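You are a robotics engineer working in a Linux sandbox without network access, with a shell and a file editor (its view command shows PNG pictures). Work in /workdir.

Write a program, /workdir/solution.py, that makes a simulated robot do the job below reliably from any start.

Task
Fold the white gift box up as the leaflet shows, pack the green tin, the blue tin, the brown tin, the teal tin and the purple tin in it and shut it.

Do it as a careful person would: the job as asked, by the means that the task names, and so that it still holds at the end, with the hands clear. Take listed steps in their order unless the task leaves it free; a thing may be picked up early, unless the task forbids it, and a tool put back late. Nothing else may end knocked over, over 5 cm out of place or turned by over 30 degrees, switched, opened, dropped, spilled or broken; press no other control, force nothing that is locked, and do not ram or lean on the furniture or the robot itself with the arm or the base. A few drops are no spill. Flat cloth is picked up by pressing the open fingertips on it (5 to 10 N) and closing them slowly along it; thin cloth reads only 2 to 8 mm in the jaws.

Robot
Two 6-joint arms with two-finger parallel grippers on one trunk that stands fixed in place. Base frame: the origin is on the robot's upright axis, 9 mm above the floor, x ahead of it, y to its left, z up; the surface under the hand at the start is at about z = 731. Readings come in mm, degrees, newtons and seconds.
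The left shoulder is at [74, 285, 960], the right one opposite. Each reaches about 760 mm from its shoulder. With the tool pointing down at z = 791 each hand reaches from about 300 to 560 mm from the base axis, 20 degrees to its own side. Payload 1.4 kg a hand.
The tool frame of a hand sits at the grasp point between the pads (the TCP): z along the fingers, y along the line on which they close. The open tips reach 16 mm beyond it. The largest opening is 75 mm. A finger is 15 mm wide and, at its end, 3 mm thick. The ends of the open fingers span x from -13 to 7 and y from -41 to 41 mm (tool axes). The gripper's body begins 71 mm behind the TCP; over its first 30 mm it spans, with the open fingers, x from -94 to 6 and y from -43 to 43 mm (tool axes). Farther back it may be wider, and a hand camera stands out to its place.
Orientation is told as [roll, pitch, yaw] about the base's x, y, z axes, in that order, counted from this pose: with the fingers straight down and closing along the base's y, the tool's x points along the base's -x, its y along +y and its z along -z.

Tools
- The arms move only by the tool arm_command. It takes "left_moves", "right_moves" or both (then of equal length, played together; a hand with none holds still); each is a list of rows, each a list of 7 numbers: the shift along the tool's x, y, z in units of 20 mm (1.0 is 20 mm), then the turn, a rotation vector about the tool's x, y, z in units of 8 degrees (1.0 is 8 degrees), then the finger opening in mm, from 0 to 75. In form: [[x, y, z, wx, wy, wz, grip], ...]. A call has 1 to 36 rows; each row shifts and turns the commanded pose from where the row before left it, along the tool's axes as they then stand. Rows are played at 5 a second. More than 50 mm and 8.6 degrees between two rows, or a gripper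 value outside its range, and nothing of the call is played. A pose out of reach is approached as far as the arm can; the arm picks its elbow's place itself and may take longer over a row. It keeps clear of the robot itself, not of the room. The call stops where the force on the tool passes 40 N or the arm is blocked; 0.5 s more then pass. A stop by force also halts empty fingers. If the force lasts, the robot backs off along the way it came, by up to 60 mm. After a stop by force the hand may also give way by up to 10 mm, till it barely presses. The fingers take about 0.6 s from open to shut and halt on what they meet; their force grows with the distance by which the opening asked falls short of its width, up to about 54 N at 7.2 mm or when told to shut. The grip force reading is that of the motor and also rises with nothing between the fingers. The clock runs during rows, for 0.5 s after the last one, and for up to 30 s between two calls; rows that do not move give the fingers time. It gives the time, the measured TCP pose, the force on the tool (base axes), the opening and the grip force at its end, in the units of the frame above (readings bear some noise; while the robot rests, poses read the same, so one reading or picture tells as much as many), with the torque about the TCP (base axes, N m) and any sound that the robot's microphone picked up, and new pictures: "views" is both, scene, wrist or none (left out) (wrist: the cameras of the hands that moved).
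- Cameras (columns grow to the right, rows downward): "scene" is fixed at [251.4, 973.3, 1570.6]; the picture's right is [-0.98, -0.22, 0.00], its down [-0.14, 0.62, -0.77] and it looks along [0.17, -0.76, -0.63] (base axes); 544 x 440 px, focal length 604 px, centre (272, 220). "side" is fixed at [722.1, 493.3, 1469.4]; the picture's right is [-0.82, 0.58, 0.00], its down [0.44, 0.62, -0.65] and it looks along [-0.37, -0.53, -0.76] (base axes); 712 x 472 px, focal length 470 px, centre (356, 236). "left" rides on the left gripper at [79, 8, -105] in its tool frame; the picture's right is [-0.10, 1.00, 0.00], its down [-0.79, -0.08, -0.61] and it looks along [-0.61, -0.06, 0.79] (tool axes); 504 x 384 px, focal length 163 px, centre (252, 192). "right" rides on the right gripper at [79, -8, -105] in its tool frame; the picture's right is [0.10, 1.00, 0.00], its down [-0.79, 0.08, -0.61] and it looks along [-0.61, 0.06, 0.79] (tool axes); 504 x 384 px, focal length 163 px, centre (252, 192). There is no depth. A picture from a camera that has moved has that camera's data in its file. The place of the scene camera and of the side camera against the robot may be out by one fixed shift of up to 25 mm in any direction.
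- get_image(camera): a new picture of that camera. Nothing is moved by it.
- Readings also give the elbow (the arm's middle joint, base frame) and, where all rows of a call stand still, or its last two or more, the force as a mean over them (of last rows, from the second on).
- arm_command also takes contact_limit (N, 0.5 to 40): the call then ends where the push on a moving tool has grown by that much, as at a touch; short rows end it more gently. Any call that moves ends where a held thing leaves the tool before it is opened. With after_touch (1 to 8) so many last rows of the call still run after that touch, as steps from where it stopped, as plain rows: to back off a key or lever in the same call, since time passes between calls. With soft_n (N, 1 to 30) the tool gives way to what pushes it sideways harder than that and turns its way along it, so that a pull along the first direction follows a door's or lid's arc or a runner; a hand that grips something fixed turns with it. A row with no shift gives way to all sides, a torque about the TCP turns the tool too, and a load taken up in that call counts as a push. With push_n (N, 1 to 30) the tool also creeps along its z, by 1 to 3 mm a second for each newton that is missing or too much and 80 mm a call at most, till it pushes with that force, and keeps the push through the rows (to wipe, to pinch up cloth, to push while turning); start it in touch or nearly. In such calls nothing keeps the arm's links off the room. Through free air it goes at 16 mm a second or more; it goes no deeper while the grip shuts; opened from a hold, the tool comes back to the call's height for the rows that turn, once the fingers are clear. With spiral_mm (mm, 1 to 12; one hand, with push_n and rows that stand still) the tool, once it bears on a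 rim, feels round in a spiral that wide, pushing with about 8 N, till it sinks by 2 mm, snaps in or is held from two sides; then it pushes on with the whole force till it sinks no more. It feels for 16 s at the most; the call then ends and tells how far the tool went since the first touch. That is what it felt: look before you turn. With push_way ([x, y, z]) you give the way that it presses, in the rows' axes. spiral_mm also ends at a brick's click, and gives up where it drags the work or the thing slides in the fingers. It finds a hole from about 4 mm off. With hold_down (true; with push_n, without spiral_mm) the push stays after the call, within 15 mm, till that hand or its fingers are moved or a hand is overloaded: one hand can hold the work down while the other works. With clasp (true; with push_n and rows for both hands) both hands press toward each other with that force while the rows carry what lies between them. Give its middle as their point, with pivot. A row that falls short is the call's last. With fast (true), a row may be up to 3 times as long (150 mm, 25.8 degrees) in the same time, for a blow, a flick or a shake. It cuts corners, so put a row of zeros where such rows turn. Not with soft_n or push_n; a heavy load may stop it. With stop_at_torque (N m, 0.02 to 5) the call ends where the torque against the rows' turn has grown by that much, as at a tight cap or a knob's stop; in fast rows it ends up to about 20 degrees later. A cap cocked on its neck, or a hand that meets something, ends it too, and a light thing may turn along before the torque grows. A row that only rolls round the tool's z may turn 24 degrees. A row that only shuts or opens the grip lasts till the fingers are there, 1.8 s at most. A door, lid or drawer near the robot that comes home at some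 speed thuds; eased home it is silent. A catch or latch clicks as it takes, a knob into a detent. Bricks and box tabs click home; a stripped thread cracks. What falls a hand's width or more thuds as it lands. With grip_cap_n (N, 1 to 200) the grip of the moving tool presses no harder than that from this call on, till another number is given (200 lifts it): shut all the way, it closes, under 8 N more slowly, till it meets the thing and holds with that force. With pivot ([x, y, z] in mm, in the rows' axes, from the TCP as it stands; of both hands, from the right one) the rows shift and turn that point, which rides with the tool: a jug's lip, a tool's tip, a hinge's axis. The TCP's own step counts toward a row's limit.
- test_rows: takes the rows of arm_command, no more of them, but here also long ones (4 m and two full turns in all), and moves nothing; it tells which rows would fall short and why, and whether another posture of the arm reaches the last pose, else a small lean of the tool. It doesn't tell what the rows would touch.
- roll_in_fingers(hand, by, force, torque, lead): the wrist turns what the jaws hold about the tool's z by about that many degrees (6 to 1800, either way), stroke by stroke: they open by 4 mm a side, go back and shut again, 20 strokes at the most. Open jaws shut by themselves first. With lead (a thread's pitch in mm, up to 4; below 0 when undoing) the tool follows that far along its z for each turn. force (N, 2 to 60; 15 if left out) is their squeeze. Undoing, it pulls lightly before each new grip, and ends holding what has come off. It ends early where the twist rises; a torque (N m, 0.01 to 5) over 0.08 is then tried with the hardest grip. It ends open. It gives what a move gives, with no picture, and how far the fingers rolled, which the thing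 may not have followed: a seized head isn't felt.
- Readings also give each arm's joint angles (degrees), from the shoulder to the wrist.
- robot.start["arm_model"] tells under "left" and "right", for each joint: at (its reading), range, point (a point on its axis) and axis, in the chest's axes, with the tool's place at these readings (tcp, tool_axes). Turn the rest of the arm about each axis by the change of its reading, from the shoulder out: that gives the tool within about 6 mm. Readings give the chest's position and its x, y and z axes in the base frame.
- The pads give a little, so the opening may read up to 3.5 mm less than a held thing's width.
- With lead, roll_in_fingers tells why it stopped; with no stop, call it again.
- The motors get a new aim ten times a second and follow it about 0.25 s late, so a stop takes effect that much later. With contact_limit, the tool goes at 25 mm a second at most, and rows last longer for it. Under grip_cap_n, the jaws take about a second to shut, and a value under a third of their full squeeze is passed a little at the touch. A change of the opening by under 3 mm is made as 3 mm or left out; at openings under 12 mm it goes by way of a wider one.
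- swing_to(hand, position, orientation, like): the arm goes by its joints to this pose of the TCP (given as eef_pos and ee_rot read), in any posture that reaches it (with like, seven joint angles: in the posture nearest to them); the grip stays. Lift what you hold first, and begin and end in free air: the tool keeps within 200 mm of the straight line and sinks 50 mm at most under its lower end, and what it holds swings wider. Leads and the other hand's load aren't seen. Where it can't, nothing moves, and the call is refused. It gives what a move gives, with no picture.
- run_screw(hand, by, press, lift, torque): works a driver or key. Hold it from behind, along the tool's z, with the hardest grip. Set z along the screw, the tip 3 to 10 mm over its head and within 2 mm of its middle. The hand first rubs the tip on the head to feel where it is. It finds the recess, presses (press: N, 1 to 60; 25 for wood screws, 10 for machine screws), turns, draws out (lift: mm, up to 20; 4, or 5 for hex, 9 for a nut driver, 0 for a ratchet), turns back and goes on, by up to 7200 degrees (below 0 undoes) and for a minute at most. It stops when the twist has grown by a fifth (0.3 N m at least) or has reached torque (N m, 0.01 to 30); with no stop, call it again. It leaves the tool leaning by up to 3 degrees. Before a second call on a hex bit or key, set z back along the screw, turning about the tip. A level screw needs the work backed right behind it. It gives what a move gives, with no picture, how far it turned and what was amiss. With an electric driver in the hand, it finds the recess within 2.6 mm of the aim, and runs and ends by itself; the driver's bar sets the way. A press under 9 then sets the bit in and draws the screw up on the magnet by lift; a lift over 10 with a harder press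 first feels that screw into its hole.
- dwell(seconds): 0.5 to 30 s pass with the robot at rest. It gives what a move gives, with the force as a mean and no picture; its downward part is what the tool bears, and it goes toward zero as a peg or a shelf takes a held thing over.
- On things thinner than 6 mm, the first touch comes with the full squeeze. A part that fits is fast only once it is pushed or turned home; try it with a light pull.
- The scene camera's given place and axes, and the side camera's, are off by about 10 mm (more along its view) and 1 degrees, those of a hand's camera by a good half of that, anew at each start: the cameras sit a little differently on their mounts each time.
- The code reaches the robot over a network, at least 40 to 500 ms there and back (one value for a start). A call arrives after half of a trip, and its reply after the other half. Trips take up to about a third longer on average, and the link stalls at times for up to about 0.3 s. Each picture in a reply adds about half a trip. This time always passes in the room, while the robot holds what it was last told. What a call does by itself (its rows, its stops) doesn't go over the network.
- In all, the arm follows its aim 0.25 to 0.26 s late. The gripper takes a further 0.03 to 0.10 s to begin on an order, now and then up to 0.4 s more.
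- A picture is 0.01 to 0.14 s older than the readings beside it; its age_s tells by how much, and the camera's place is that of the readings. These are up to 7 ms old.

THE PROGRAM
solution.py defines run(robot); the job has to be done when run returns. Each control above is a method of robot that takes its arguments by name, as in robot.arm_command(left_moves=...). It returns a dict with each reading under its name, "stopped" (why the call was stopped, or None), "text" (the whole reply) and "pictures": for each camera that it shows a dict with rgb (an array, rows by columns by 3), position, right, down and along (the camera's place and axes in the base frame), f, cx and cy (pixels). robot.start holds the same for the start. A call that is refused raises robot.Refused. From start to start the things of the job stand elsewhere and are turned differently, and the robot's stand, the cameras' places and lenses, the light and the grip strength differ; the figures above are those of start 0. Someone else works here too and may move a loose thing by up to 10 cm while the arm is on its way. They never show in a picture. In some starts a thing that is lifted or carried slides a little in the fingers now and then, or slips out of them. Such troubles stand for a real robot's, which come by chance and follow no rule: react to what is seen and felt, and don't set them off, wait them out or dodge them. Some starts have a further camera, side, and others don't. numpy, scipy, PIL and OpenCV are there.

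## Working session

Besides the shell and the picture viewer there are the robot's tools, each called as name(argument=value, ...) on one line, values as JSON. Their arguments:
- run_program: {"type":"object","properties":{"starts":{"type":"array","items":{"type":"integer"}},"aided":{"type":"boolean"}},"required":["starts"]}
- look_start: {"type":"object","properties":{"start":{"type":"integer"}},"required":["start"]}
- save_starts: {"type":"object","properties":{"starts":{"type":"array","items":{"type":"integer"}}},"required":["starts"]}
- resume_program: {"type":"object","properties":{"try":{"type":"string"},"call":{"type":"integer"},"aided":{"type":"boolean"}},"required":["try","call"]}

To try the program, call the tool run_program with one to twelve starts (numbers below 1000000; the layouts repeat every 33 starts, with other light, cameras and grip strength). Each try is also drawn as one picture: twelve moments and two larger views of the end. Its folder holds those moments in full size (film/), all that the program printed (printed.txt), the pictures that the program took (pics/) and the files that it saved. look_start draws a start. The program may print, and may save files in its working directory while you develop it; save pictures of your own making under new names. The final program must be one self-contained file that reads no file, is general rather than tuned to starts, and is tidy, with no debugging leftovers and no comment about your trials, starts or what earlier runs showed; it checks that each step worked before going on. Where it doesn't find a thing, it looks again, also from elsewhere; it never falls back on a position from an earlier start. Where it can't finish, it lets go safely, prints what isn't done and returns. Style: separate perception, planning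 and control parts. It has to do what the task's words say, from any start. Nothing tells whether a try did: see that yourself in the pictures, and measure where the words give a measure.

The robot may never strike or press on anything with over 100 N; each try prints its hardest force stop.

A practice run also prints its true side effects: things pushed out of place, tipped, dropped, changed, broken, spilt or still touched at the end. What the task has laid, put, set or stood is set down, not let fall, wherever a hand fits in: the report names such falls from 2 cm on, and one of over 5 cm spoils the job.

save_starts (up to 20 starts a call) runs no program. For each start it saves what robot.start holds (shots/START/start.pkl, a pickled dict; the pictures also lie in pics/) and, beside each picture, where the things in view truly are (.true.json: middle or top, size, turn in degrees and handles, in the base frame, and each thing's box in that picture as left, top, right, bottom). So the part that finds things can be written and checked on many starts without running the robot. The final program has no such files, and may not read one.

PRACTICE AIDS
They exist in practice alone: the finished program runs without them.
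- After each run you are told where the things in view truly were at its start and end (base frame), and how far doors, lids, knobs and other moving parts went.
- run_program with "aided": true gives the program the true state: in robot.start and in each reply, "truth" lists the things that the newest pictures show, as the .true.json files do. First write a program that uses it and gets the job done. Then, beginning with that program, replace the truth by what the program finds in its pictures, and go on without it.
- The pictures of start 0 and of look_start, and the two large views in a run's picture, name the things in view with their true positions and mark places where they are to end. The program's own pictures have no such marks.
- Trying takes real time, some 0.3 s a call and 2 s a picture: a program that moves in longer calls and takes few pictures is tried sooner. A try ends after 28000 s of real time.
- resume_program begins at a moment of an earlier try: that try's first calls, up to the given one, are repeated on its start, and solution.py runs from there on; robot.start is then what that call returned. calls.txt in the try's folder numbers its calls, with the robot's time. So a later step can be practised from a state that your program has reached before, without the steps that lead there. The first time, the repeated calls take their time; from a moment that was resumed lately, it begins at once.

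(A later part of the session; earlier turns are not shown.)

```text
truly, parts that move: white gift box left side turns from 90 (shut) to 0 (open) degrees: 0 at the start, 0 to 136.9 on the way, 89.2 at the end; white gift box left front ear turns from 90 (shut) to 0 (open) degrees: 0 at the start, -5.3 to 140.7 on the way, 89.5 at the end; white gift box inner wall turns from 90 (shut) to 0 (open) degrees: 0 at the start, 0 to 100.4 on the way, 89.9 at the end; white gift box wall top turns from 90 (shut) to 0 (open) degrees: 0 at the start, -0.1 to 118.6 on the way, 89.2 at the end; white gift box left back ear turns from 90 (shut) to 0 (open) degrees: 0 at the start, -5.3 to 135 on the way, 84.5 at the end; white gift box front wall turns from 90 (shut) to 0 (open) degrees: -0 at the start, -0.1 to 90.9 on the way, 89.3 at the end; white gift box left lid wing turns from 90 (shut) to 0 (open) degrees: 0 at the start, -1 to 152.8 on the way, 91.1 at the end; white gift box back wall turns from 90 (shut) to 0 (open) degrees: -0 at the start, -0 to 90.6 on the way, 38.2 at the end
                                                                                                                                                                                                                                                                                                                                                                                                                                                                                                                                                                                                                                                                                                                                                                                                                                                                                                                                                                                                                                                                                                                                                                                                                                                                                                                                                  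                                                                                                                                                                                                                                                                                                                                                                                                                                                                                                                                                                                                                                                                                                                                                                                                                                                                                                                                                                                                                                                                                                                                                                                                                                                .

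start 75: the program ran to its end; ended at 2165 s after 1071 calls; force stops 1, the hardest at 58 N; side effects: none; picture: runs/099_start75/film.png
truly, at the start (base frame, mm): white gift box middle [447.0, 173.0, 739.0], turned -11.0 degrees; tin middle [331.0, -97.0, 751.0], turned -47.0 degrees; white gift box inside top [447.0, 175.0, 741.0], turned -11.0 degrees; tin middle [488.0, -83.0, 751.0], turned -175.0 degrees; tin middle [561.0, -165.0, 751.0], turned -83.0 degrees; tin middle [692.0, -84.0, 751.0], turned -128.0 degrees; tin middle [702.0, 26.0, 751.0], turned 39.0 degrees; driftwood stick middle [359.0, -305.0, 747.0], turned -94.0 degrees; driftwood stick middle [418.0, -320.0, 746.0], turned -93.0 degrees; white gift box left front ear middle [312.0, 78.0, 739.0], turned to 0.0 degrees (shut 90.0, open 0.0); driftwood stick middle [479.0, -296.0, 746.0], turned -89.0 degrees; white gift box left side middle [336.0, 196.0, 739.0], turned to 0.0 degrees (shut 90.0, open 0.0); white gift box inner wall middle [414.0, 9.0, 739.0], turned to 0.0 degrees (shut 90.0, open 0.0); white gift box wall top middle [418.0, 33.0, 739.0], turned to 0.0 degrees (shut 90.0, open 0.0); white gift box front wall middle [423.0, 57.0, 739.0], turned to -0.0 degrees (shut 90.0, open 0.0); driftwood stick middle [538.0, -332.0, 747.0], turned -97.0 degrees
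truly, at the end (base frame, mm): white gift box middle [403.0, 68.0, 739.0], turned 0.0 degrees; tin middle [359.0, 20.0, 754.0], turned -46.0 degrees; white gift box inside top [403.0, 70.0, 741.0], turned 0.0 degrees; tin middle [360.0, 111.0, 754.0], turned -176.0 degrees; tin middle [443.0, 25.0, 754.0], turned -83.0 degrees; tin middle [400.0, 71.0, 754.0], turned -128.0 degrees; tin middle [702.0, 26.0, 751.0], turned 39.0 degrees; white gift box lid flap middle [402.0, 296.0, 926.0], turned to 79.4 degrees (shut 90.0, open 0.0); white gift box lid middle [403.0, 253.0, 840.0], turned to 13.7 degrees (shut 90.0, open 0.0); white gift box left lid wing middle [316.0, 241.0, 852.0], turned to 92.4 degrees (shut 90.0, open 0.0); white gift box right lid wing middle [489.0, 242.0, 852.0], turned to 93.2 degrees (shut 90.0, open 0.0); driftwood stick middle [359.0, -305.0, 747.0], turned -94.0 degrees; driftwood stick middle [418.0, -320.0, 746.0], turned -93.0 degrees; white gift box back wall middle [403.0, 181.0, 753.0], turned to 39.4 degrees (shut 90.0, open 0.0); white gift box left back ear middle [335.0, 163.0, 761.0], turned to 85.2 degrees (shut 90.0, open 0.0); driftwood stick middle [479.0, -296.0, 746.0], turned -89.0 degrees
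truly, parts that move: white gift box left front ear turns from 90 (shut) to 0 (open) degrees: 0 at the start, -3.7 to 137.6 on the way, 89.5 at the end; white gift box left side turns from 90 (shut) to 0 (open) degrees: 0 at the start, 0 to 136.1 on the way, 89.7 at the end; white gift box inner wall turns from 90 (shut) to 0 (open) degrees: 0 at the start, -0.1 to 109.4 on the way, 98.3 at the end; white gift box wall top turns from 90 (shut) to 0 (open) degrees: 0 at the start, -0.2 to 121.6 on the way, 80.7 at the end; white gift box front wall turns from 90 (shut) to 0 (open) degrees: -0 at the start, -0.1 to 90.7 on the way, 89.4 at the end; white gift box lid turns from 90 (shut) to 0 (open) degrees: 0 at the start, -0.1 to 30.8 on the way, 13.7 at the end; white gift box back wall turns from 90 (shut) to 0 (open) degrees: -0 at the start, -0.1 to 90.6 on the way, 39.4 at the end; white gift box left lid wing turns from 90 (shut) to 0 (open) degrees: 0 at the start, -0.3 to 154.7 on the way, 92.4 at the end
                                                                                                                                                                                                                                                                                                                                                                                                                                                                                                                                                                                                                                                                                                                                                                                                                                                                                                                                                                                                                                                                                                                                                                                                                                                                                                                                                                                                                         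                                                                                                                                                                                                                                                                                                                                                                                                                                                                                                                                                                                                                                                                                                                                                                                                                                                                                                                                                                                                                                                                                                                                                                         .

start 77: the program ran to its end; ended at 271 s after 48 calls; force stops 0; side effects: none; picture: runs/099_start77/film.png
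truly, at the start (base frame, mm): white gift box middle [278.0, 198.0, 742.0], turned 47.0 degrees; tin middle [305.0, -89.0, 753.0], turned -174.0 degrees; white gift box inside top [277.0, 199.0, 743.0], turned 47.0 degrees; tin middle [494.0, -30.0, 753.0], turned 133.0 degrees; tin middle [715.0, 22.0, 753.0], turned -4.0 degrees; tin middle [669.0, 128.0, 753.0], turned -41.0 degrees; tin middle [566.0, 89.0, 753.0], turned 160.0 degrees; white gift box right side middle [354.0, 281.0, 742.0], turned to 0.0 degrees (shut 90.0, open 0.0); white gift box right front ear middle [443.0, 200.0, 742.0], turned to -0.0 degrees (shut 90.0, open 0.0); white gift box front wall middle [365.0, 118.0, 742.0], turned to -0.0 degrees (shut 90.0, open 0.0); leaflet middle [527.0, 378.0, 873.0], turned -56.0 degrees; white gift box wall top middle [383.0, 101.0, 742.0], turned to 0.0 degrees (shut 90.0, open 0.0); white gift box right back ear middle [268.0, 361.0, 742.0], turned to 0.0 degrees (shut 90.0, open 0.0); white gift box inner wall middle [401.0, 85.0, 742.0], turned to 0.0 degrees (shut 90.0, open 0.0); white gift box back wall middle [191.0, 278.0, 742.0], turned to -0.0 degrees (shut 90.0, open 0.0); white gift box left side middle [201.0, 115.0, 742.0], turned to 0.0 degrees (shut 90.0, open 0.0)
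truly, at the end (base frame, mm): white gift box middle [278.0, 198.0, 742.0], turned 47.0 degrees; tin middle [305.0, -89.0, 753.0], turned -174.0 degrees; white gift box inside top [277.0, 199.0, 743.0], turned 47.0 degrees; tin middle [494.0, -30.0, 753.0], turned 133.0 degrees; tin middle [715.0, 22.0, 753.0], turned -4.0 degrees; tin middle [669.0, 128.0, 753.0], turned -41.0 degrees; tin middle [566.0, 89.0, 753.0], turned 160.0 degrees; leaflet middle [527.0, 378.0, 873.0], turned -56.0 degrees; white gift box right back ear middle [268.0, 361.0, 742.0], turned to 0.0 degrees (shut 90.0, open 0.0); white gift box right side middle [354.0, 281.0, 742.0], turned to 0.0 degrees (shut 90.0, open 0.0); white gift box right lid wing middle [175.0, 433.0, 742.0], turned to 0.0 degrees (shut 90.0, open 0.0); driftwood stick middle [477.0, -256.0, 749.0], turned -63.0 degrees; white gift box back wall middle [191.0, 278.0, 742.0], turned to -0.0 degrees (shut 90.0, open 0.0); white gift box lid middle [108.0, 354.0, 742.0], turned to 0.0 degrees (shut 90.0, open 0.0); driftwood stick middle [536.0, -239.0, 749.0], turned -62.0 degrees; white gift box right front ear middle [443.0, 200.0, 742.0], turned to -0.0 degrees (shut 90.0, open 0.0)
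truly, parts that move: white gift box right side turns from 90 (shut) to 0 (open) degrees: 0 at the start, 0 to 0 on the way, 0 at the end; white gift box right front ear turns from 90 (shut) to 0 (open) degrees: -0 at the start, -0 to -0 on the way, -0 at the end; white gift box front wall turns from 90 (shut) to 0 (open) degrees: -0 at the start, -0 to -0 on the way, -0 at the end; white gift box wall top turns from 90 (shut) to 0 (open) degrees: 0 at the start, 0 to 0 on the way, 0 at the end; white gift box right back ear turns from 90 (shut) to 0 (open) degrees: 0 at the start, 0 to 0 on the way, 0 at the end; white gift box inner wall turns from 90 (shut) to 0 (open) degrees: 0 at the start, 0 to 0 on the way, 0 at the end; white gift box back wall turns from 90 (shut) to 0 (open) degrees: -0 at the start, -0 to -0 on the way, -0 at the end; white gift box left side turns from 90 (shut) to 0 (open) degrees: 0 at the start, 0 to 0 on the way, 0 at the end
                                                                                                                                                                                                                                                                                                                                                                                                                                                                                                                                                                                                                                                                                                                                                                                                                                                                                                                                                                                                                                                                                                                                                                                                                                                                                                                                                                                                                                                                                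                                                                                                                                                                                                                                                                                                                                                                                                                                                                                                                                                                                                                                                                                                                                                                                                                                                                                                                                                                                                                                                                                                                  .

start 80: the program ran to its end; ended at 1621 s after 942 calls; force stops 0; side effects: none; picture: runs/099_start80/film.png
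truly, at the start (base frame, mm): white gift box middle [323.0, 41.0, 746.0], turned 13.0 degrees; tin middle [549.0, -232.0, 757.0], turned 150.0 degrees; white gift box inside top [323.0, 43.0, 747.0], turned 13.0 degrees; tin middle [298.0, -249.0, 757.0], turned -148.0 degrees; tin middle [445.0, -188.0, 757.0], turned 1.0 degrees; tin middle [611.0, -139.0, 757.0], turned 53.0 degrees; tin middle [472.0, -290.0, 757.0], turned 2.0 degrees; white gift box left side middle [213.0, 16.0, 746.0], turned to 0.0 degrees (shut 90.0, open 0.0); white gift box front wall middle [349.0, -74.0, 746.0], turned to -0.0 degrees (shut 90.0, open 0.0); white gift box left front ear middle [240.0, -101.0, 746.0], turned to 0.0 degrees (shut 90.0, open 0.0); white gift box wall top middle [355.0, -98.0, 746.0], turned to 0.0 degrees (shut 90.0, open 0.0); white gift box back wall middle [297.0, 157.0, 746.0], turned to -0.0 degrees (shut 90.0, open 0.0); white gift box left back ear middle [187.0, 131.0, 746.0], turned to 0.0 degrees (shut 90.0, open 0.0); driftwood stick middle [301.0, -421.0, 753.0], turned -91.0 degrees; white gift box inner wall middle [360.0, -122.0, 746.0], turned to 0.0 degrees (shut 90.0, open 0.0); white gift box right side middle [433.0, 67.0, 746.0], turned to 0.0 degrees (shut 90.0, open 0.0)
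truly, at the end (base frame, mm): drag knob middle [241.0, 572.0, 754.0], turned -88.0 degrees; driftwood stick middle [301.0, -421.0, 753.0], turned -91.0 degrees; driftwood stick middle [361.0, -434.0, 753.0], turned -90.0 degrees; driftwood stick middle [420.0, -407.0, 753.0], turned -86.0 degrees; new spool middle [341.0, 576.0, 764.0], turned -178.0 degrees; driftwood stick middle [482.0, -440.0, 753.0], turned -94.0 degrees; driftwood stick middle [541.0, -418.0, 753.0], turned -87.0 degrees; stone tree base middle [432.0, -612.0, 874.0], turned -88.0 degrees; corroded spool middle [471.0, 580.0, 764.0], turned -178.0 degrees; white gift box wall top middle [414.0, -56.0, 790.0], turned to 79.9 degrees (shut 90.0, open 0.0); white gift box front wall middle [415.0, -59.0, 768.0], turned to 89.4 degrees (shut 90.0, open 0.0); white gift box inner wall middle [414.0, -52.0, 769.0], turned to 99.0 degrees (shut 90.0, open 0.0)
truly, parts that move: white gift box left side turns from 90 (shut) to 0 (open) degrees: 0 at the start, 0 to 137.8 on the way, 89.4 at the end; white gift box front wall turns from 90 (shut) to 0 (open) degrees: -0 at the start, -0 to 90.7 on the way, 89.4 at the end; white gift box left front ear turns from 90 (shut) to 0 (open) degrees: 0 at the start, -7.2 to 136.8 on the way, 89.5 at the end; white gift box wall top turns from 90 (shut) to 0 (open) degrees: 0 at the start, 0 to 113.3 on the way, 79.9 at the end; white gift box back wall turns from 90 (shut) to 0 (open) degrees: -0 at the start, -0 to 90.6 on the way, 88.3 at the end; white gift box left back ear turns from 90 (shut) to 0 (open) degrees: 0 at the start, -1.3 to 134.6 on the way, 89.4 at the end; white gift box inner wall turns from 90 (shut) to 0 (open) degrees: 0 at the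 start, 0 to 103.2 on the way, 99 at the end; white gift box right side turns from 90 (shut) to 0 (open) degrees: 0 at the start, 0 to 138.6 on the way, 89.4 at the end
                                                                                                                                                                                                                                                                                                                                                                                                                                                                                                                                                                                                                                                                                                                                                                                                                                                                                                                                                                                                                                                                                                                                                                                                                                                                                                                                                                                                                                                                                                                                                                                                                                                                                                                                                                                                                                                                                                                                                                                                                                                                                                                                                                                                                                                                                                                       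                                                                                                                                                                                                                                                                           .

start 81: the program ran to its end; ended at 1750 s after 1046 calls; force stops 1, the hardest at 67 N; side effects: none; picture: runs/099_start81/film.png
truly, at the start (base frame, mm): white gift box middle [464.0, 189.0, 742.0], turned 3.0 degrees; tin middle [369.0, -190.0, 754.0], turned -50.0 degrees; white gift box inside top [463.0, 191.0, 744.0], turned 3.0 degrees; tin middle [488.0, -169.0, 754.0], turned 14.0 degrees; tin middle [726.0, -231.0, 754.0], turned -73.0 degrees; tin middle [514.0, -67.0, 754.0], turned 177.0 degrees; tin middle [660.0, -47.0, 754.0], turned 119.0 degrees; white gift box left side middle [351.0, 184.0, 742.0], turned to 0.0 degrees (shut 90.0, open 0.0); driftwood stick middle [399.0, -368.0, 749.0], turned -88.0 degrees; white gift box left front ear middle [357.0, 64.0, 742.0], turned to -0.0 degrees (shut 90.0, open 0.0); driftwood stick middle [459.0, -378.0, 749.0], turned -87.0 degrees; stone tree base middle [540.0, -552.0, 870.0], turned -85.0 degrees; white gift box left back ear middle [345.0, 301.0, 742.0], turned to 0.0 degrees (shut 90.0, open 0.0); white gift box front wall middle [469.0, 71.0, 742.0], turned to -0.0 degrees (shut 90.0, open 0.0); white gift box wall top middle [471.0, 46.0, 742.0], turned to 0.0 degrees (shut 90.0, open 0.0); white gift box inner wall middle [472.0, 22.0, 742.0], turned to 0.0 degrees (shut 90.0, open 0.0)
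truly, at the end (base frame, mm): white gift box middle [410.0, 20.0, 742.0], turned 3.0 degrees; driftwood stick middle [399.0, -368.0, 749.0], turned -88.0 degrees; drag knob middle [288.0, 621.0, 750.0], turned -85.0 degrees; driftwood stick middle [459.0, -378.0, 749.0], turned -87.0 degrees; new spool middle [387.0, 629.0, 761.0], turned -175.0 degrees; driftwood stick middle [517.0, -348.0, 749.0], turned -83.0 degrees; driftwood stick middle [580.0, -378.0, 749.0], turned -91.0 degrees; stone tree base middle [540.0, -552.0, 870.0], turned -85.0 degrees; white gift box wall top middle [416.0, -74.0, 786.0], turned to 81.7 degrees (shut 90.0, open 0.0); white gift box front wall middle [416.0, -77.0, 764.0], turned to 89.4 degrees (shut 90.0, open 0.0); white gift box inner wall middle [416.0, -70.0, 765.0], turned to 97.2 degrees (shut 90.0, open 0.0); driftwood stick middle [638.0, -353.0, 749.0], turned -82.0 degrees; corroded spool middle [517.0, 641.0, 761.0], turned -175.0 degrees
truly, parts that move: white gift box left side turns from 90 (shut) to 0 (open) degrees: 0 at the start, 0 to 136.8 on the way, 89.4 at the end; white gift box left front ear turns from 90 (shut) to 0 (open) degrees: -0 at the start, -5.1 to 138.6 on the way, 89.5 at the end; white gift box left back ear turns from 90 (shut) to 0 (open) degrees: 0 at the start, -5.1 to 139.9 on the way, 89.4 at the end; white gift box front wall turns from 90 (shut) to 0 (open) degrees: -0 at the start, -0 to 90.9 on the way, 89.4 at the end; white gift box wall top turns from 90 (shut) to 0 (open) degrees: 0 at the start, 0 to 117.2 on the way, 81.7 at the end; white gift box inner wall turns from 90 (shut) to 0 (open) degrees: 0 at the start, -0.1 to 106.8 on the way, 97.2 at the end; white gift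 box lid turns from 90 (shut) to 0 (open) degrees: 0 at the start, -0.1 to 93.3 on the way, 93.3 at the end; white gift box back wall turns from 90 (shut) to 0 (open) degrees: 0 at the start, -0.3 to 90.6 on the way, 88.7 at the end
                                                                                                                                                                                                                                                                                                                                                                                                                                                                                                                                                                                                                                                                                                                                                                                                                                                                                                                                                                                                                                                                                                                                                                                                                                                                                                                                                                                                                                                                                                                                                                                                                                                                                                                                                                                                                                                                                                                                                                                                                                                                                                                                                                                                                                                       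                                                                                                                                                                                                                                                                                                                                           .

start 83: the program ran to its end; ended at 1429 s after 816 calls; force stops 0; side effects: none; picture: runs/099_start83/film.png
truly, at the start (base frame, mm): white gift box middle [397.0, 7.0, 748.0], turned 1.0 degrees; tin middle [282.0, -220.0, 759.0], turned 53.0 degrees; white gift box inside top [397.0, 9.0, 749.0], turned 1.0 degrees; tin middle [643.0, -173.0, 759.0], turned 69.0 degrees; tin middle [533.0, -191.0, 759.0], turned 82.0 degrees; tin middle [219.0, -108.0, 759.0], turned -7.0 degrees; tin middle [543.0, -335.0, 759.0], turned 13.0 degrees; white gift box left side middle [284.0, 4.0, 748.0], turned to 0.0 degrees (shut 90.0, open 0.0); white gift box left front ear middle [287.0, -116.0, 748.0], turned to 0.0 degrees (shut 90.0, open 0.0); white gift box inner wall middle [402.0, -161.0, 748.0], turned to 0.0 degrees (shut 90.0, open 0.0); white gift box left back ear middle [281.0, 122.0, 748.0], turned to 0.0 degrees (shut 90.0, open 0.0); white gift box wall top middle [401.0, -136.0, 748.0], turned to 0.0 degrees (shut 90.0, open 0.0); white gift box front wall middle [400.0, -111.0, 748.0], turned to -0.0 degrees (shut 90.0, open 0.0); driftwood stick middle [259.0, -418.0, 755.0], turned -101.0 degrees; white gift box back wall middle [394.0, 125.0, 748.0], turned to -0.0 degrees (shut 90.0, open 0.0); driftwood stick middle [379.0, -426.0, 755.0], turned -96.0 degrees
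truly, at the end (base frame, mm): white gift box middle [400.0, 8.0, 748.0], turned 5.0 degrees; driftwood stick middle [315.0, -442.0, 755.0], turned -100.0 degrees; driftwood stick middle [259.0, -418.0, 755.0], turned -101.0 degrees; driftwood stick middle [379.0, -426.0, 755.0], turned -96.0 degrees; drag knob middle [379.0, 570.0, 756.0], turned -98.0 degrees; new spool middle [478.0, 555.0, 766.0], turned 172.0 degrees; driftwood stick middle [433.0, -469.0, 755.0], turned -104.0 degrees; driftwood stick middle [495.0, -458.0, 755.0], turned -97.0 degrees; corroded spool middle [606.0, 536.0, 766.0], turned 172.0 degrees; stone tree base middle [354.0, -629.0, 876.0], turned -98.0 degrees; white gift box wall top middle [408.0, -86.0, 791.0], turned to 80.0 degrees (shut 90.0, open 0.0); white gift box front wall middle [408.0, -89.0, 769.0], turned to 89.4 degrees (shut 90.0, open 0.0); white gift box inner wall middle [408.0, -82.0, 771.0], turned to 98.9 degrees (shut 90.0, open 0.0); white gift box left side middle [309.0, 0.0, 769.0], turned to 89.5 degrees (shut 90.0, open 0.0); white gift box back wall middle [391.0, 105.0, 769.0], turned to 87.6 degrees (shut 90.0, open 0.0); white gift box left lid wing middle [313.0, 5.0, 771.0], turned to 91.5 degrees (shut 90.0, open 0.0)
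truly, parts that move: white gift box left side turns from 90 (shut) to 0 (open) degrees: 0 at the start, 0 to 136.9 on the way, 89.5 at the end; white gift box left front ear turns from 90 (shut) to 0 (open) degrees: 0 at the start, -5.3 to 140 on the way, 89.5 at the end; white gift box inner wall turns from 90 (shut) to 0 (open) degrees: 0 at the start, 0 to 104.5 on the way, 98.9 at the end; white gift box left back ear turns from 90 (shut) to 0 (open) degrees: 0 at the start, -5.3 to 140.6 on the way, 89.4 at the end; white gift box wall top turns from 90 (shut) to 0 (open) degrees: 0 at the start, -0.1 to 115.9 on the way, 80 at the end; white gift box front wall turns from 90 (shut) to 0 (open) degrees: -0 at the start, -0 to 90.8 on the way, 89.4 at the end; white gift box back wall turns from 90 (shut) to 0 (open) degrees: -0 at the start, -0 to 90.6 on the way, 87.6 at the end; white gift box lid turns from 90 (shut) to 0 (open) degrees: 0 at the start, -1.7 to 94.4 on the way, 94.4 at the end
                                                                                                                                                                                                                                                                                                                                                                                                                                                                                                                                                                                                                                                                                                                                                                                                                                                                                                                                                                                                                                                                                                                                                                                                                                                                                                                                                                                                                                    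                                                                                                                                                                                                                                                                                                                                                                                                                                                                                                                                                                                                                                                                                                                                                                                                                                                                                                                                                                                                                                                                                                                                                              .

start 86: the program ran to its end; ended at 1444 s after 823 calls; force stops 0; side effects: none; picture: runs/099_start86/film.png
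truly, at the start (base frame, mm): white gift box middle [362.0, 14.0, 747.0], turned 16.0 degrees; tin middle [401.0, -287.0, 759.0], turned -101.0 degrees; white gift box inside top [361.0, 15.0, 749.0], turned 16.0 degrees; tin middle [213.0, -246.0, 759.0], turned -81.0 degrees; tin middle [290.0, -235.0, 759.0], turned -1.0 degrees; tin middle [598.0, -341.0, 759.0], turned -48.0 degrees; tin middle [499.0, -233.0, 759.0], turned 147.0 degrees; white gift box left side middle [253.0, -18.0, 747.0], turned to 0.0 degrees (shut 90.0, open 0.0); white gift box left back ear middle [220.0, 95.0, 747.0], turned to 0.0 degrees (shut 90.0, open 0.0); driftwood stick middle [345.0, -477.0, 754.0], turned -96.0 degrees; white gift box left front ear middle [287.0, -133.0, 747.0], turned to 0.0 degrees (shut 90.0, open 0.0); white gift box back wall middle [329.0, 127.0, 747.0], turned to -0.0 degrees (shut 90.0, open 0.0); white gift box inner wall middle [409.0, -147.0, 747.0], turned to 0.0 degrees (shut 90.0, open 0.0); white gift box front wall middle [395.0, -100.0, 747.0], turned to -0.0 degrees (shut 90.0, open 0.0); driftwood stick middle [282.0, -493.0, 754.0], turned -100.0 degrees; white gift box wall top middle [402.0, -124.0, 747.0], turned to 0.0 degrees (shut 90.0, open 0.0)
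truly, at the end (base frame, mm): white gift box inside top [397.0, 46.0, 749.0], turned 2.0 degrees; drag knob middle [340.0, 518.0, 755.0], turned -98.0 degrees; driftwood stick middle [345.0, -477.0, 754.0], turned -96.0 degrees; new spool middle [439.0, 504.0, 766.0], turned 172.0 degrees; driftwood stick middle [282.0, -493.0, 754.0], turned -100.0 degrees; driftwood stick middle [225.0, -470.0, 754.0], turned -101.0 degrees; driftwood stick middle [400.0, -520.0, 754.0], turned -104.0 degrees; driftwood stick middle [462.0, -509.0, 754.0], turned -97.0 degrees; corroded spool middle [567.0, 486.0, 766.0], turned 172.0 degrees; white gift box back wall middle [394.0, 141.0, 769.0], turned to 87.9 degrees (shut 90.0, open 0.0); white gift box wall top middle [401.0, -50.0, 791.0], turned to 80.1 degrees (shut 90.0, open 0.0); stone tree base middle [322.0, -681.0, 876.0], turned -98.0 degrees; white gift box front wall middle [401.0, -53.0, 769.0], turned to 89.4 degrees (shut 90.0, open 0.0); white gift box inner wall middle [401.0, -46.0, 770.0], turned to 98.8 degrees (shut 90.0, open 0.0); white gift box lid middle [397.0, 50.0, 787.0], turned to 94.1 degrees (shut 90.0, open 0.0); white gift box left lid wing middle [310.0, 45.0, 770.0], turned to 90.0 degrees (shut 90.0, open 0.0)
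truly, parts that move: white gift box left side turns from 90 (shut) to 0 (open) degrees: 0 at the start, 0 to 138.8 on the way, 89.4 at the end; white gift box left back ear turns from 90 (shut) to 0 (open) degrees: 0 at the start, -0.9 to 137 on the way, 89.4 at the end; white gift box left front ear turns from 90 (shut) to 0 (open) degrees: 0 at the start, -9.2 to 141.7 on the way, 89.5 at the end; white gift box back wall turns from 90 (shut) to 0 (open) degrees: -0 at the start, -0.1 to 90.6 on the way, 87.9 at the end; white gift box inner wall turns from 90 (shut) to 0 (open) degrees: 0 at the start, 0 to 101 on the way, 98.8 at the end; white gift box front wall turns from 90 (shut) to 0 (open) degrees: -0 at the start, -0 to 90.7 on the way, 89.4 at the end; white gift box wall top turns from 90 (shut) to 0 (open) degrees: 0 at the start, -0.1 to 118.9 on the way, 80.1 at the end; white gift box lid turns from 90 (shut) to 0 (open) degrees: 0 at the start, -0.1 to 94.1 on the way, 94.1 at the end
                                                                                                                                                                                                                                                                                                                                                                                                                                                                                                                                                                                                                                                                                                                                                                                                                                                                                                                                                                                                                                                                                                                                                                                                                                                                                                                                                                                                                                  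                                                                                                                                                                                                                                                                                                                                                                                                                                                                                                                                                                                                                                                                                                                                                                                                                                                                                                                                                                                                                                                                                                                                                                .
```

```bash
cd /workdir && python3 sm.py 099
```

```text
== 099_start67  0 1 2 3 4 5 6#189 G[392 80 7] (fe-88) | 7 8 9 10 11#383 !418 ['heard: click, click'] (s+89 s-87 fe+82/90 fe-82/90 front90 rim81 inner98) | 12 13 14 15#500 G[414 41 43] (wing+96) | 16 17#597 G[410 42 4] (flap65/78) (back35) (flap90/80) | 18 19#861 (be+81/89 be-80/90 back90 lid92) END 1770s cpu 219s cal  | 
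== 099_start68  0#20 G[378 -61 -1] [green, blue] (s+1 s-1) (s+11) | 1 2 3 4#251 G[391 -36 7] (s-81) | 5 6 7 8 9 10 11#493 !530 ['heard: click, click'] (s+89 s-88 fe+81/90 fe-81/90 front89 rim82 inner98) | 12 13#542 G[426 116 13] (lid-0) (lid5) | 14 15#662 G[404 42 44] (wing+90) | 16 17#749 G[406 41 5] (flap76) | 18#807 <the teal tin isn't where it was> () | 19#968 (be-79/89 back90 lid89/94 flap77/86) END 2018s cpu 296s cal  | 
== 099_start69  0#22 (s+1 s-0) () G[433 -7 9] [teal, blue] (s+12) | 1 2 3 4#322 (s-76/82) (s-65) () x <left hand would fall short: row 7, 8, 9 (row 7: the arm woul> <row 8, 9 (row 8: the arm would meet the other arm; short by > () G[412 110 9] () x <the fold doesn't hold> END 1354s cpu 188s cal  | 
== 099_start72  0#20 G[408 49 7] [brown, green, blue] (s+2 s--0) () x <left hand would fall short: row 5, 15, 17, 18, 19 (row 5: th> <row 5 (row 5: the arm would meet the other arm; short by 9.0> () x <the fold doesn't hold> END 901s cpu 138s call  | 
== 099_start73  0#20 G[379 168 15] [green, blue] <the lid lies under the robot's chest> (s+0 s-1) G[376 173 17] <the lid lies under the robot's chest> () G[376 173 9] (s+11) | 1 2 3 4 5#343 (fe+4) G[382 196 18] <the lid lies under the robot's chest> () G[372 167 14] <the lid lies under the robot's chest> () G[390 149 9] () G[380 154 12] (fe+82) | 6 7 8 9#653 (front37 rim0 inner1) !753 ['stopped in row 2 (left hand): the force on the tool passed <stopped in row 2 (left hand): the force on the tool passed i> <left hand would fall short: row 6, 7 (row 6: joint 4 at its > (front51 rim30) | 10#760 G[415 133 12] (front40 rim62) | 11#821 !858 ['heard: click, click'] (s+89/80 s-89 fe+84/90 fe-91 front89 rim83 inner98) | 12 13#870 G[411 143 13] (lid5) | 14#905 G[411 142 13] (be-77/85 back43 lid17) | 15#934 G[411 92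 37] (wing+92) | 16 17#1037 G[426 121 14] (flap84) | 18 19#1245 (back88 lid94) END 2449s cpu 305s cal  | 
== 099_start74  0 1 2 3 4 5 6 7#239 G[424 56 7] (be+81) | 8 9 10 11#412 !442 ['heard: click, click'] (s+90/79 s-85 fe+84/90 fe-83/90 front90 rim81 inner97) | 12 13 14 15#523 G[436 1 38] (lid14/19 wing+92/157) | 16 17#630 G[418 27 -1] (back35 lid18 flap75/80) | 18#684 <the purple tin isn't where it was> !772 ['stopped in row 18 (right hand): the force on the tool pass <stopped in row 18 (right hand): the force on the tool passed> <the purple tin isn't where it was> <the purple tin isn't where it was> <the purple tin isn't where it was> <the purple tin isn't where it was> <the purple tin isn't where it was> <the purple tin isn't where it was> <the purple tin isn't where it was> <the purple tin isn't where it was> <the purple tin isn't where it was> <the purple tin isn't where it was> <the purple tin isn't where it was> <the purple tin isn't where it was> <it can't be got into the box> END 1770s cpu 226s cal  | 
== 099_start75  0 1#51 G[364 147 13] (s+84) | 2 3 4 5#233 (fe+-1) (fe+84) | 6 7 8 9#374 G[355 150 8] (front36 rim8/1 inner-2) G[403 77 6] (front51 rim29) | 10 11#547 !588 ['heard: click, click'] (s+88 s-87 fe+80/90 fe-80/90 front89 rim82 inner99) | 12 13 14 15#664 G[436 73 47] (wing+93) | 16 17#757 G[393 71 -0] (back38 flap78) | 18#817 !905 ['stopped in row 20 (right hand): the force on the tool pass <stopped in row 20 (right hand): the force on the tool passed> <the purple tin isn't where it was> <the teal tin isn't where it was> <the purple tin isn't where it was> <the purple tin isn't where it was> <the purple tin isn't where it was> <the purple tin isn't where it was> <the purple tin isn't where it was> <the purple tin isn't where it was> <the purple tin isn't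 where it was> <the purple tin isn't where it was> <the purple tin isn't where it was> <the purple tin isn't where it was> <it can't be got into the box> END 2171s cpu 287s cal  | 
== 099_start77  0#20 <there is no better place for the box> (s+1 s-1) <there is no better place for the box> () x <the fold doesn't hold> END 755s cpu 288s call  | 
== 099_start80  0#20 G[382 66 5] (s+11 s-1) | 1#73 <left hand would fall short: row 12, 13, 14, 15 (row 12: the > <row 15 (row 15: the arm would meet the other arm; short by 3> () (s+83) | 2 3 4 5 6 7 8 9 10 11#445 <something is in the way> (front38/45 inner10) !518 ['heard: click, click'] (s+89 s-86 fe+82/90 fe-82/90 front90 rim84 inner99) | 12 13#532 G[425 65 1] (lid10/-2) | 14 15#615 G[403 40 41] (wing+97/92) | 16 17#706 G[405 38 1] (flap83) | 18 19#898 (be-80/89 back88 lid93) END 1806s cpu 221s cal  | 
== 099_start81  0#20 (s+6 s--1) (s+31/10 s-16) | 1#94 G[399 64 13] [teal] (s+14) (s+82) | 2 3 4 5#257 G[400 69 -3] (fe+81) | 6 7 8 9 10 11#456 !497 ['heard: click, click'] (s+88 s-87 fe+83/90 fe-81/90 front90 rim81 inner99) | 12 13 14 15#575 G[396 29 43] (lid14 wing+95) | 16#637 (back38 lid9 wing-79) (back33 wing-89/94) | 17#713 G[396 28 3] (back28 lid14 flap76) | 18#775 !930 ['stopped in row 19 (right hand): the force on the tool pass <stopped in row 19 (right hand): the force on the tool passed> () | 19#1000 (be-82/89 back90 lid90 flap77/87) END 1942s cpu 268s cal  | 
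== 099_start83  0 1 2 3 4 5 6 7 8 9 10 11#382 !417 ['heard: click, click'] (s-87 fe+84/90 fe-83/90 front92 rim80 inner98) | 12 13 14 15#491 G[405 17 44] (back41 lid11 wing+93) | 16 17#586 G[403 18 5] (flap80) | 18 19#774 (be-82/89 back90 lid90) END 1587s cpu 187s cal  | 
== 099_start86  0#22 G[369 33 8] (s+12 s--0) | 1 2 3 4 5 6 7 8 9 10 11#367 !399 ['heard: click, click'] (s+89 s-89 fe+80/90 fe-79/90 front89 rim81 inner99) | 12 13#414 G[399 95 2] (lid4) | 14 15#497 G[397 42 42] (wing+91) | 16 17#594 G[396 42 2] (flap77) | 18#654 <there is nothing between the fingers> () | 19#779 (back92 lid92 flap77/86) END 1661s cpu 212s cal  | 
```

```bash
cd /workdir && cat lg.sh; cut -c1-200 runs/099_start72/printed.txt | grep -v '^ *\.$' | head -70; echo ======; cut -c1-200 runs/099_start69/printed.txt | grep -v '^ *\.$' | head -90
```

```text
for d in /workdir/runs/$1*; do echo "== $(basename $d)"; grep -v '^ *\.$' $d/printed.txt | sed 's/ box\[[^]]*\] err/ e/' | cut -c1-${W:-170} | grep -E "${2:-.}"; done
  survey #20 box[508 249 731 15] err[20 0 -0 -0]
  tins br[363 -88]e20 gr[379 38]e21 pu[732 63]e22 te[640 5]e26 bl[504 -1]e20
0 loosening side+ #20
  goal [408 49 7] ['brown', 'green', 'blue']
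    r[-248 -287](60,-0,0) #26 [-279 -403 0]
     brown  [-280 -402 0] e6
    r[-178 -169](15,30,0) #46 [-13 -387 0]
     green  [-1 -381 -0] e16
    r[-64 -239](-0,42,0) #66 [83 -339 -1]
     blue  [89 -337 -1] e20
    r[-45 -118](30,35,0) #93  0.3 2.9
    r[0 -165](90,-0,0) #115  1.2 1.8
  moved #127 box[415 55 729 7] err[14 -4 -2 -1]
    l[110 30](60,-0,0) #130  0.3
    r[-149 0](90,30,-6) #137  -2.6
  check #160 box[413 56 727 7] err[12 -3 -4 -1] side+=2/-0 side-=-0/0
    r[110 0](60,34,0) #163  0.8
    l[-149 30](-90,42,6) #170  -3.6 -1.3
  check #199 box[412 56 726 7] err[11 -4 -5 -1] side+=2/-0 side-=-0/0
    l[110 0](-90,34,0) #202  0.3
    r[-149 -60](90,15,-6) #209  2.7
  check #236 box[413 57 727 7] err[11 -2 -4 -1] side+=2/0 side-=-0/-0
    l[110 60](60,-0,0) #239  -0.3
    r[-149 60](90,42,-6) #246  -2.0
  check #273 box[412 56 726 7] err[10 -3 -5 -1] side+=2/0 side-=0/0
    l[110 0](-60,20,0) #276  0.4
    r[-149 -60](90,42,-6) #283  1.6
  check #310 box[413 56 726 7] err[11 -3 -5 -1] side+=2/0 side-=-0/-0
    r[110 -30](60,42,0) #315  0.0
    l[-149 30](-90,15,6) #322  -1.3
loosening side+: left hand would fall short: row 5, 15, 17, 18, 19 (row 5: the arm would meet the other arm; short by 16.0 mm and 3.0 degrees; another posture of the arm reaches the last pose)
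right hand would fall short: row 5 (row 5: the arm would meet the other arm; short by 9.0 mm and 2.0 degrees; another posture of the arm reaches the last pose)
  check #347 box[412 56 726 7] err[10 -3 -5 -1] side+=2/0 side-=0/0
    r[110 -60](60,34,0) #350  -0.1
    l[-149 -30](-90,42,6) #357  -1.6
  check #384 box[412 56 726 7] err[10 -3 -5 -1] side+=2/-0 side-=-0/0
Not done from loosening side+ on: the fold doesn't hold
END 901s cpu 138s calls 386 views 73 every row is in reach
                                                                                                                                                                                                        
======
  survey #22 box[475 218 731 -7] err[1 3 -5 0]
  tins te[371 -113]e5 br[705 -122]e5 pu[618 -168]e4 gr[320 -205]e5 bl[536 -36]e5
0 loosening side+ #22
    l[110 0](-60,34,0) #25  2.6
    r[-149 -60](90,42,-6) #32  -3.7 -1.0
  check #61 box[475 218 731 -7] err[1 3 -5 0] side+=1/-0 side-=0/0
    l[110 0](-60,34,0) #64  2.2
    r[-149 -60](90,42,-6) #71  -3.4 -0.6
  check #100 box[473 218 730 -7] err[-1 3 -6 0] side+=2/-0 side-=0/0
  goal [433 -7 9] ['teal', 'blue']
    r[-65 -342](30,-0,0) #103 [-113 -522 1]
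     teal  [-111 -520 0] e3
    r[91 -246](30,42,0) #121 [217 -255 0]
     blue  [216 -255 0] e4
    r[0 -165](60,20,0) #150  1.1 1.6
    r[0 -165](90,-0,0) #170  2.3 1.9
  moved #182 box[435 7 732 8] err[1 -1 -4 0]
    l[110 0](-90,34,0) #185  1.3
    r[-149 -30](90,30,-6) #192  1.9
  check #219 box[435 9 732 8] err[0 1 -4 0] side+=12/12 side-=-2/1
1 raising side+ #219
    r[-78 0](40,34,0) #222  0.2
    l[148 60](-90,42,-6) #229  0.2
  check #254 box[435 9 732 8] err[-0 1 -4 0] side+=82/82
2 loosening side- #254
    r[-110 0](120,-0,0) #257  1.9
    l[92 30](-90,30,-6) #264 
  check #289 box[434 11 732 9] err[-1 2 -4 1] side+=76/75 side-=14/16
3 raising side+ #289
    r[-78 -30](40,34,0) #292  -1.2
    l[117 30](-90,42,-6) #299 
  check #322 box[435 11 732 9] err[-0 2 -4 1] side+=83/82
4 raising side- #322
    l[48 60](-120,34,0) #325  -1.1
    r[-148 0](90,42,-6) #332  -5.4 -1.5
  check #361 box[433 10 731 8] err[-3 1 -5 0] side-=76/82
    r[62 -30](40,34,0) #364  -0.4
    l[-117 30](-90,42,6) #371 
  check #394 box[435 10 731 9] err[-1 1 -5 1] side-=65/67
    l[48 0](-120,34,0) #397  -0.0
    r[-125 -60](-81,0,6) #404 
  check #429 box[434 11 731 9] err[-2 2 -5 1] side-=67/68
    l[48 0](-120,42,0) #432  -0.8
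    r[-124 -60](90,30,-6) #439 
  check #464 box[434 10 731 9] err[-1 1 -5 1] side-=67/69
    r[62 -30](60,34,0) #467  -0.6
    l[-124 60](-90,15,6) #474 
raising side-: left hand would fall short: row 7, 8, 9 (row 7: the arm would meet the other arm; short by 4.0 mm and 1.0 degrees; another posture of the arm reaches the last pose)
right hand would fall short: row 8, 9 (row 8: the arm would meet the other arm; short by 6.0 mm and 1.0 degrees; another posture of the arm reaches the last pose)
  check #499 box[432 10 731 9] err[-2 2 -5 1] side-=67/69
  goal [412 110 9] []
    r[0 -165](90,-0,0) #505  2.0 1.5
    r[0 -165](-45,-0,0) #523  -0.1 1.4
  moved #535 box[415 99 732 8] err[-2 2 -4 0]
    l[62 60](-40,34,0) #538  0.1
    r[-124 0](90,42,-6) #545 
  check #570 box[415 99 732 8] err[-2 3 -4 0] side-=66/67
    r[62 0](40,34,0) #573  -0.0
    l[-125 60](-90,42,6) #580 
  check #605 box[415 99 732 8] err[-2 3 -4 0] side-=67/69
Not done from raising side- on: the fold doesn't hold
END 1354s cpu 188s calls 605 views 118 every row is in reach
                                                                                                                                                                                                        
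```

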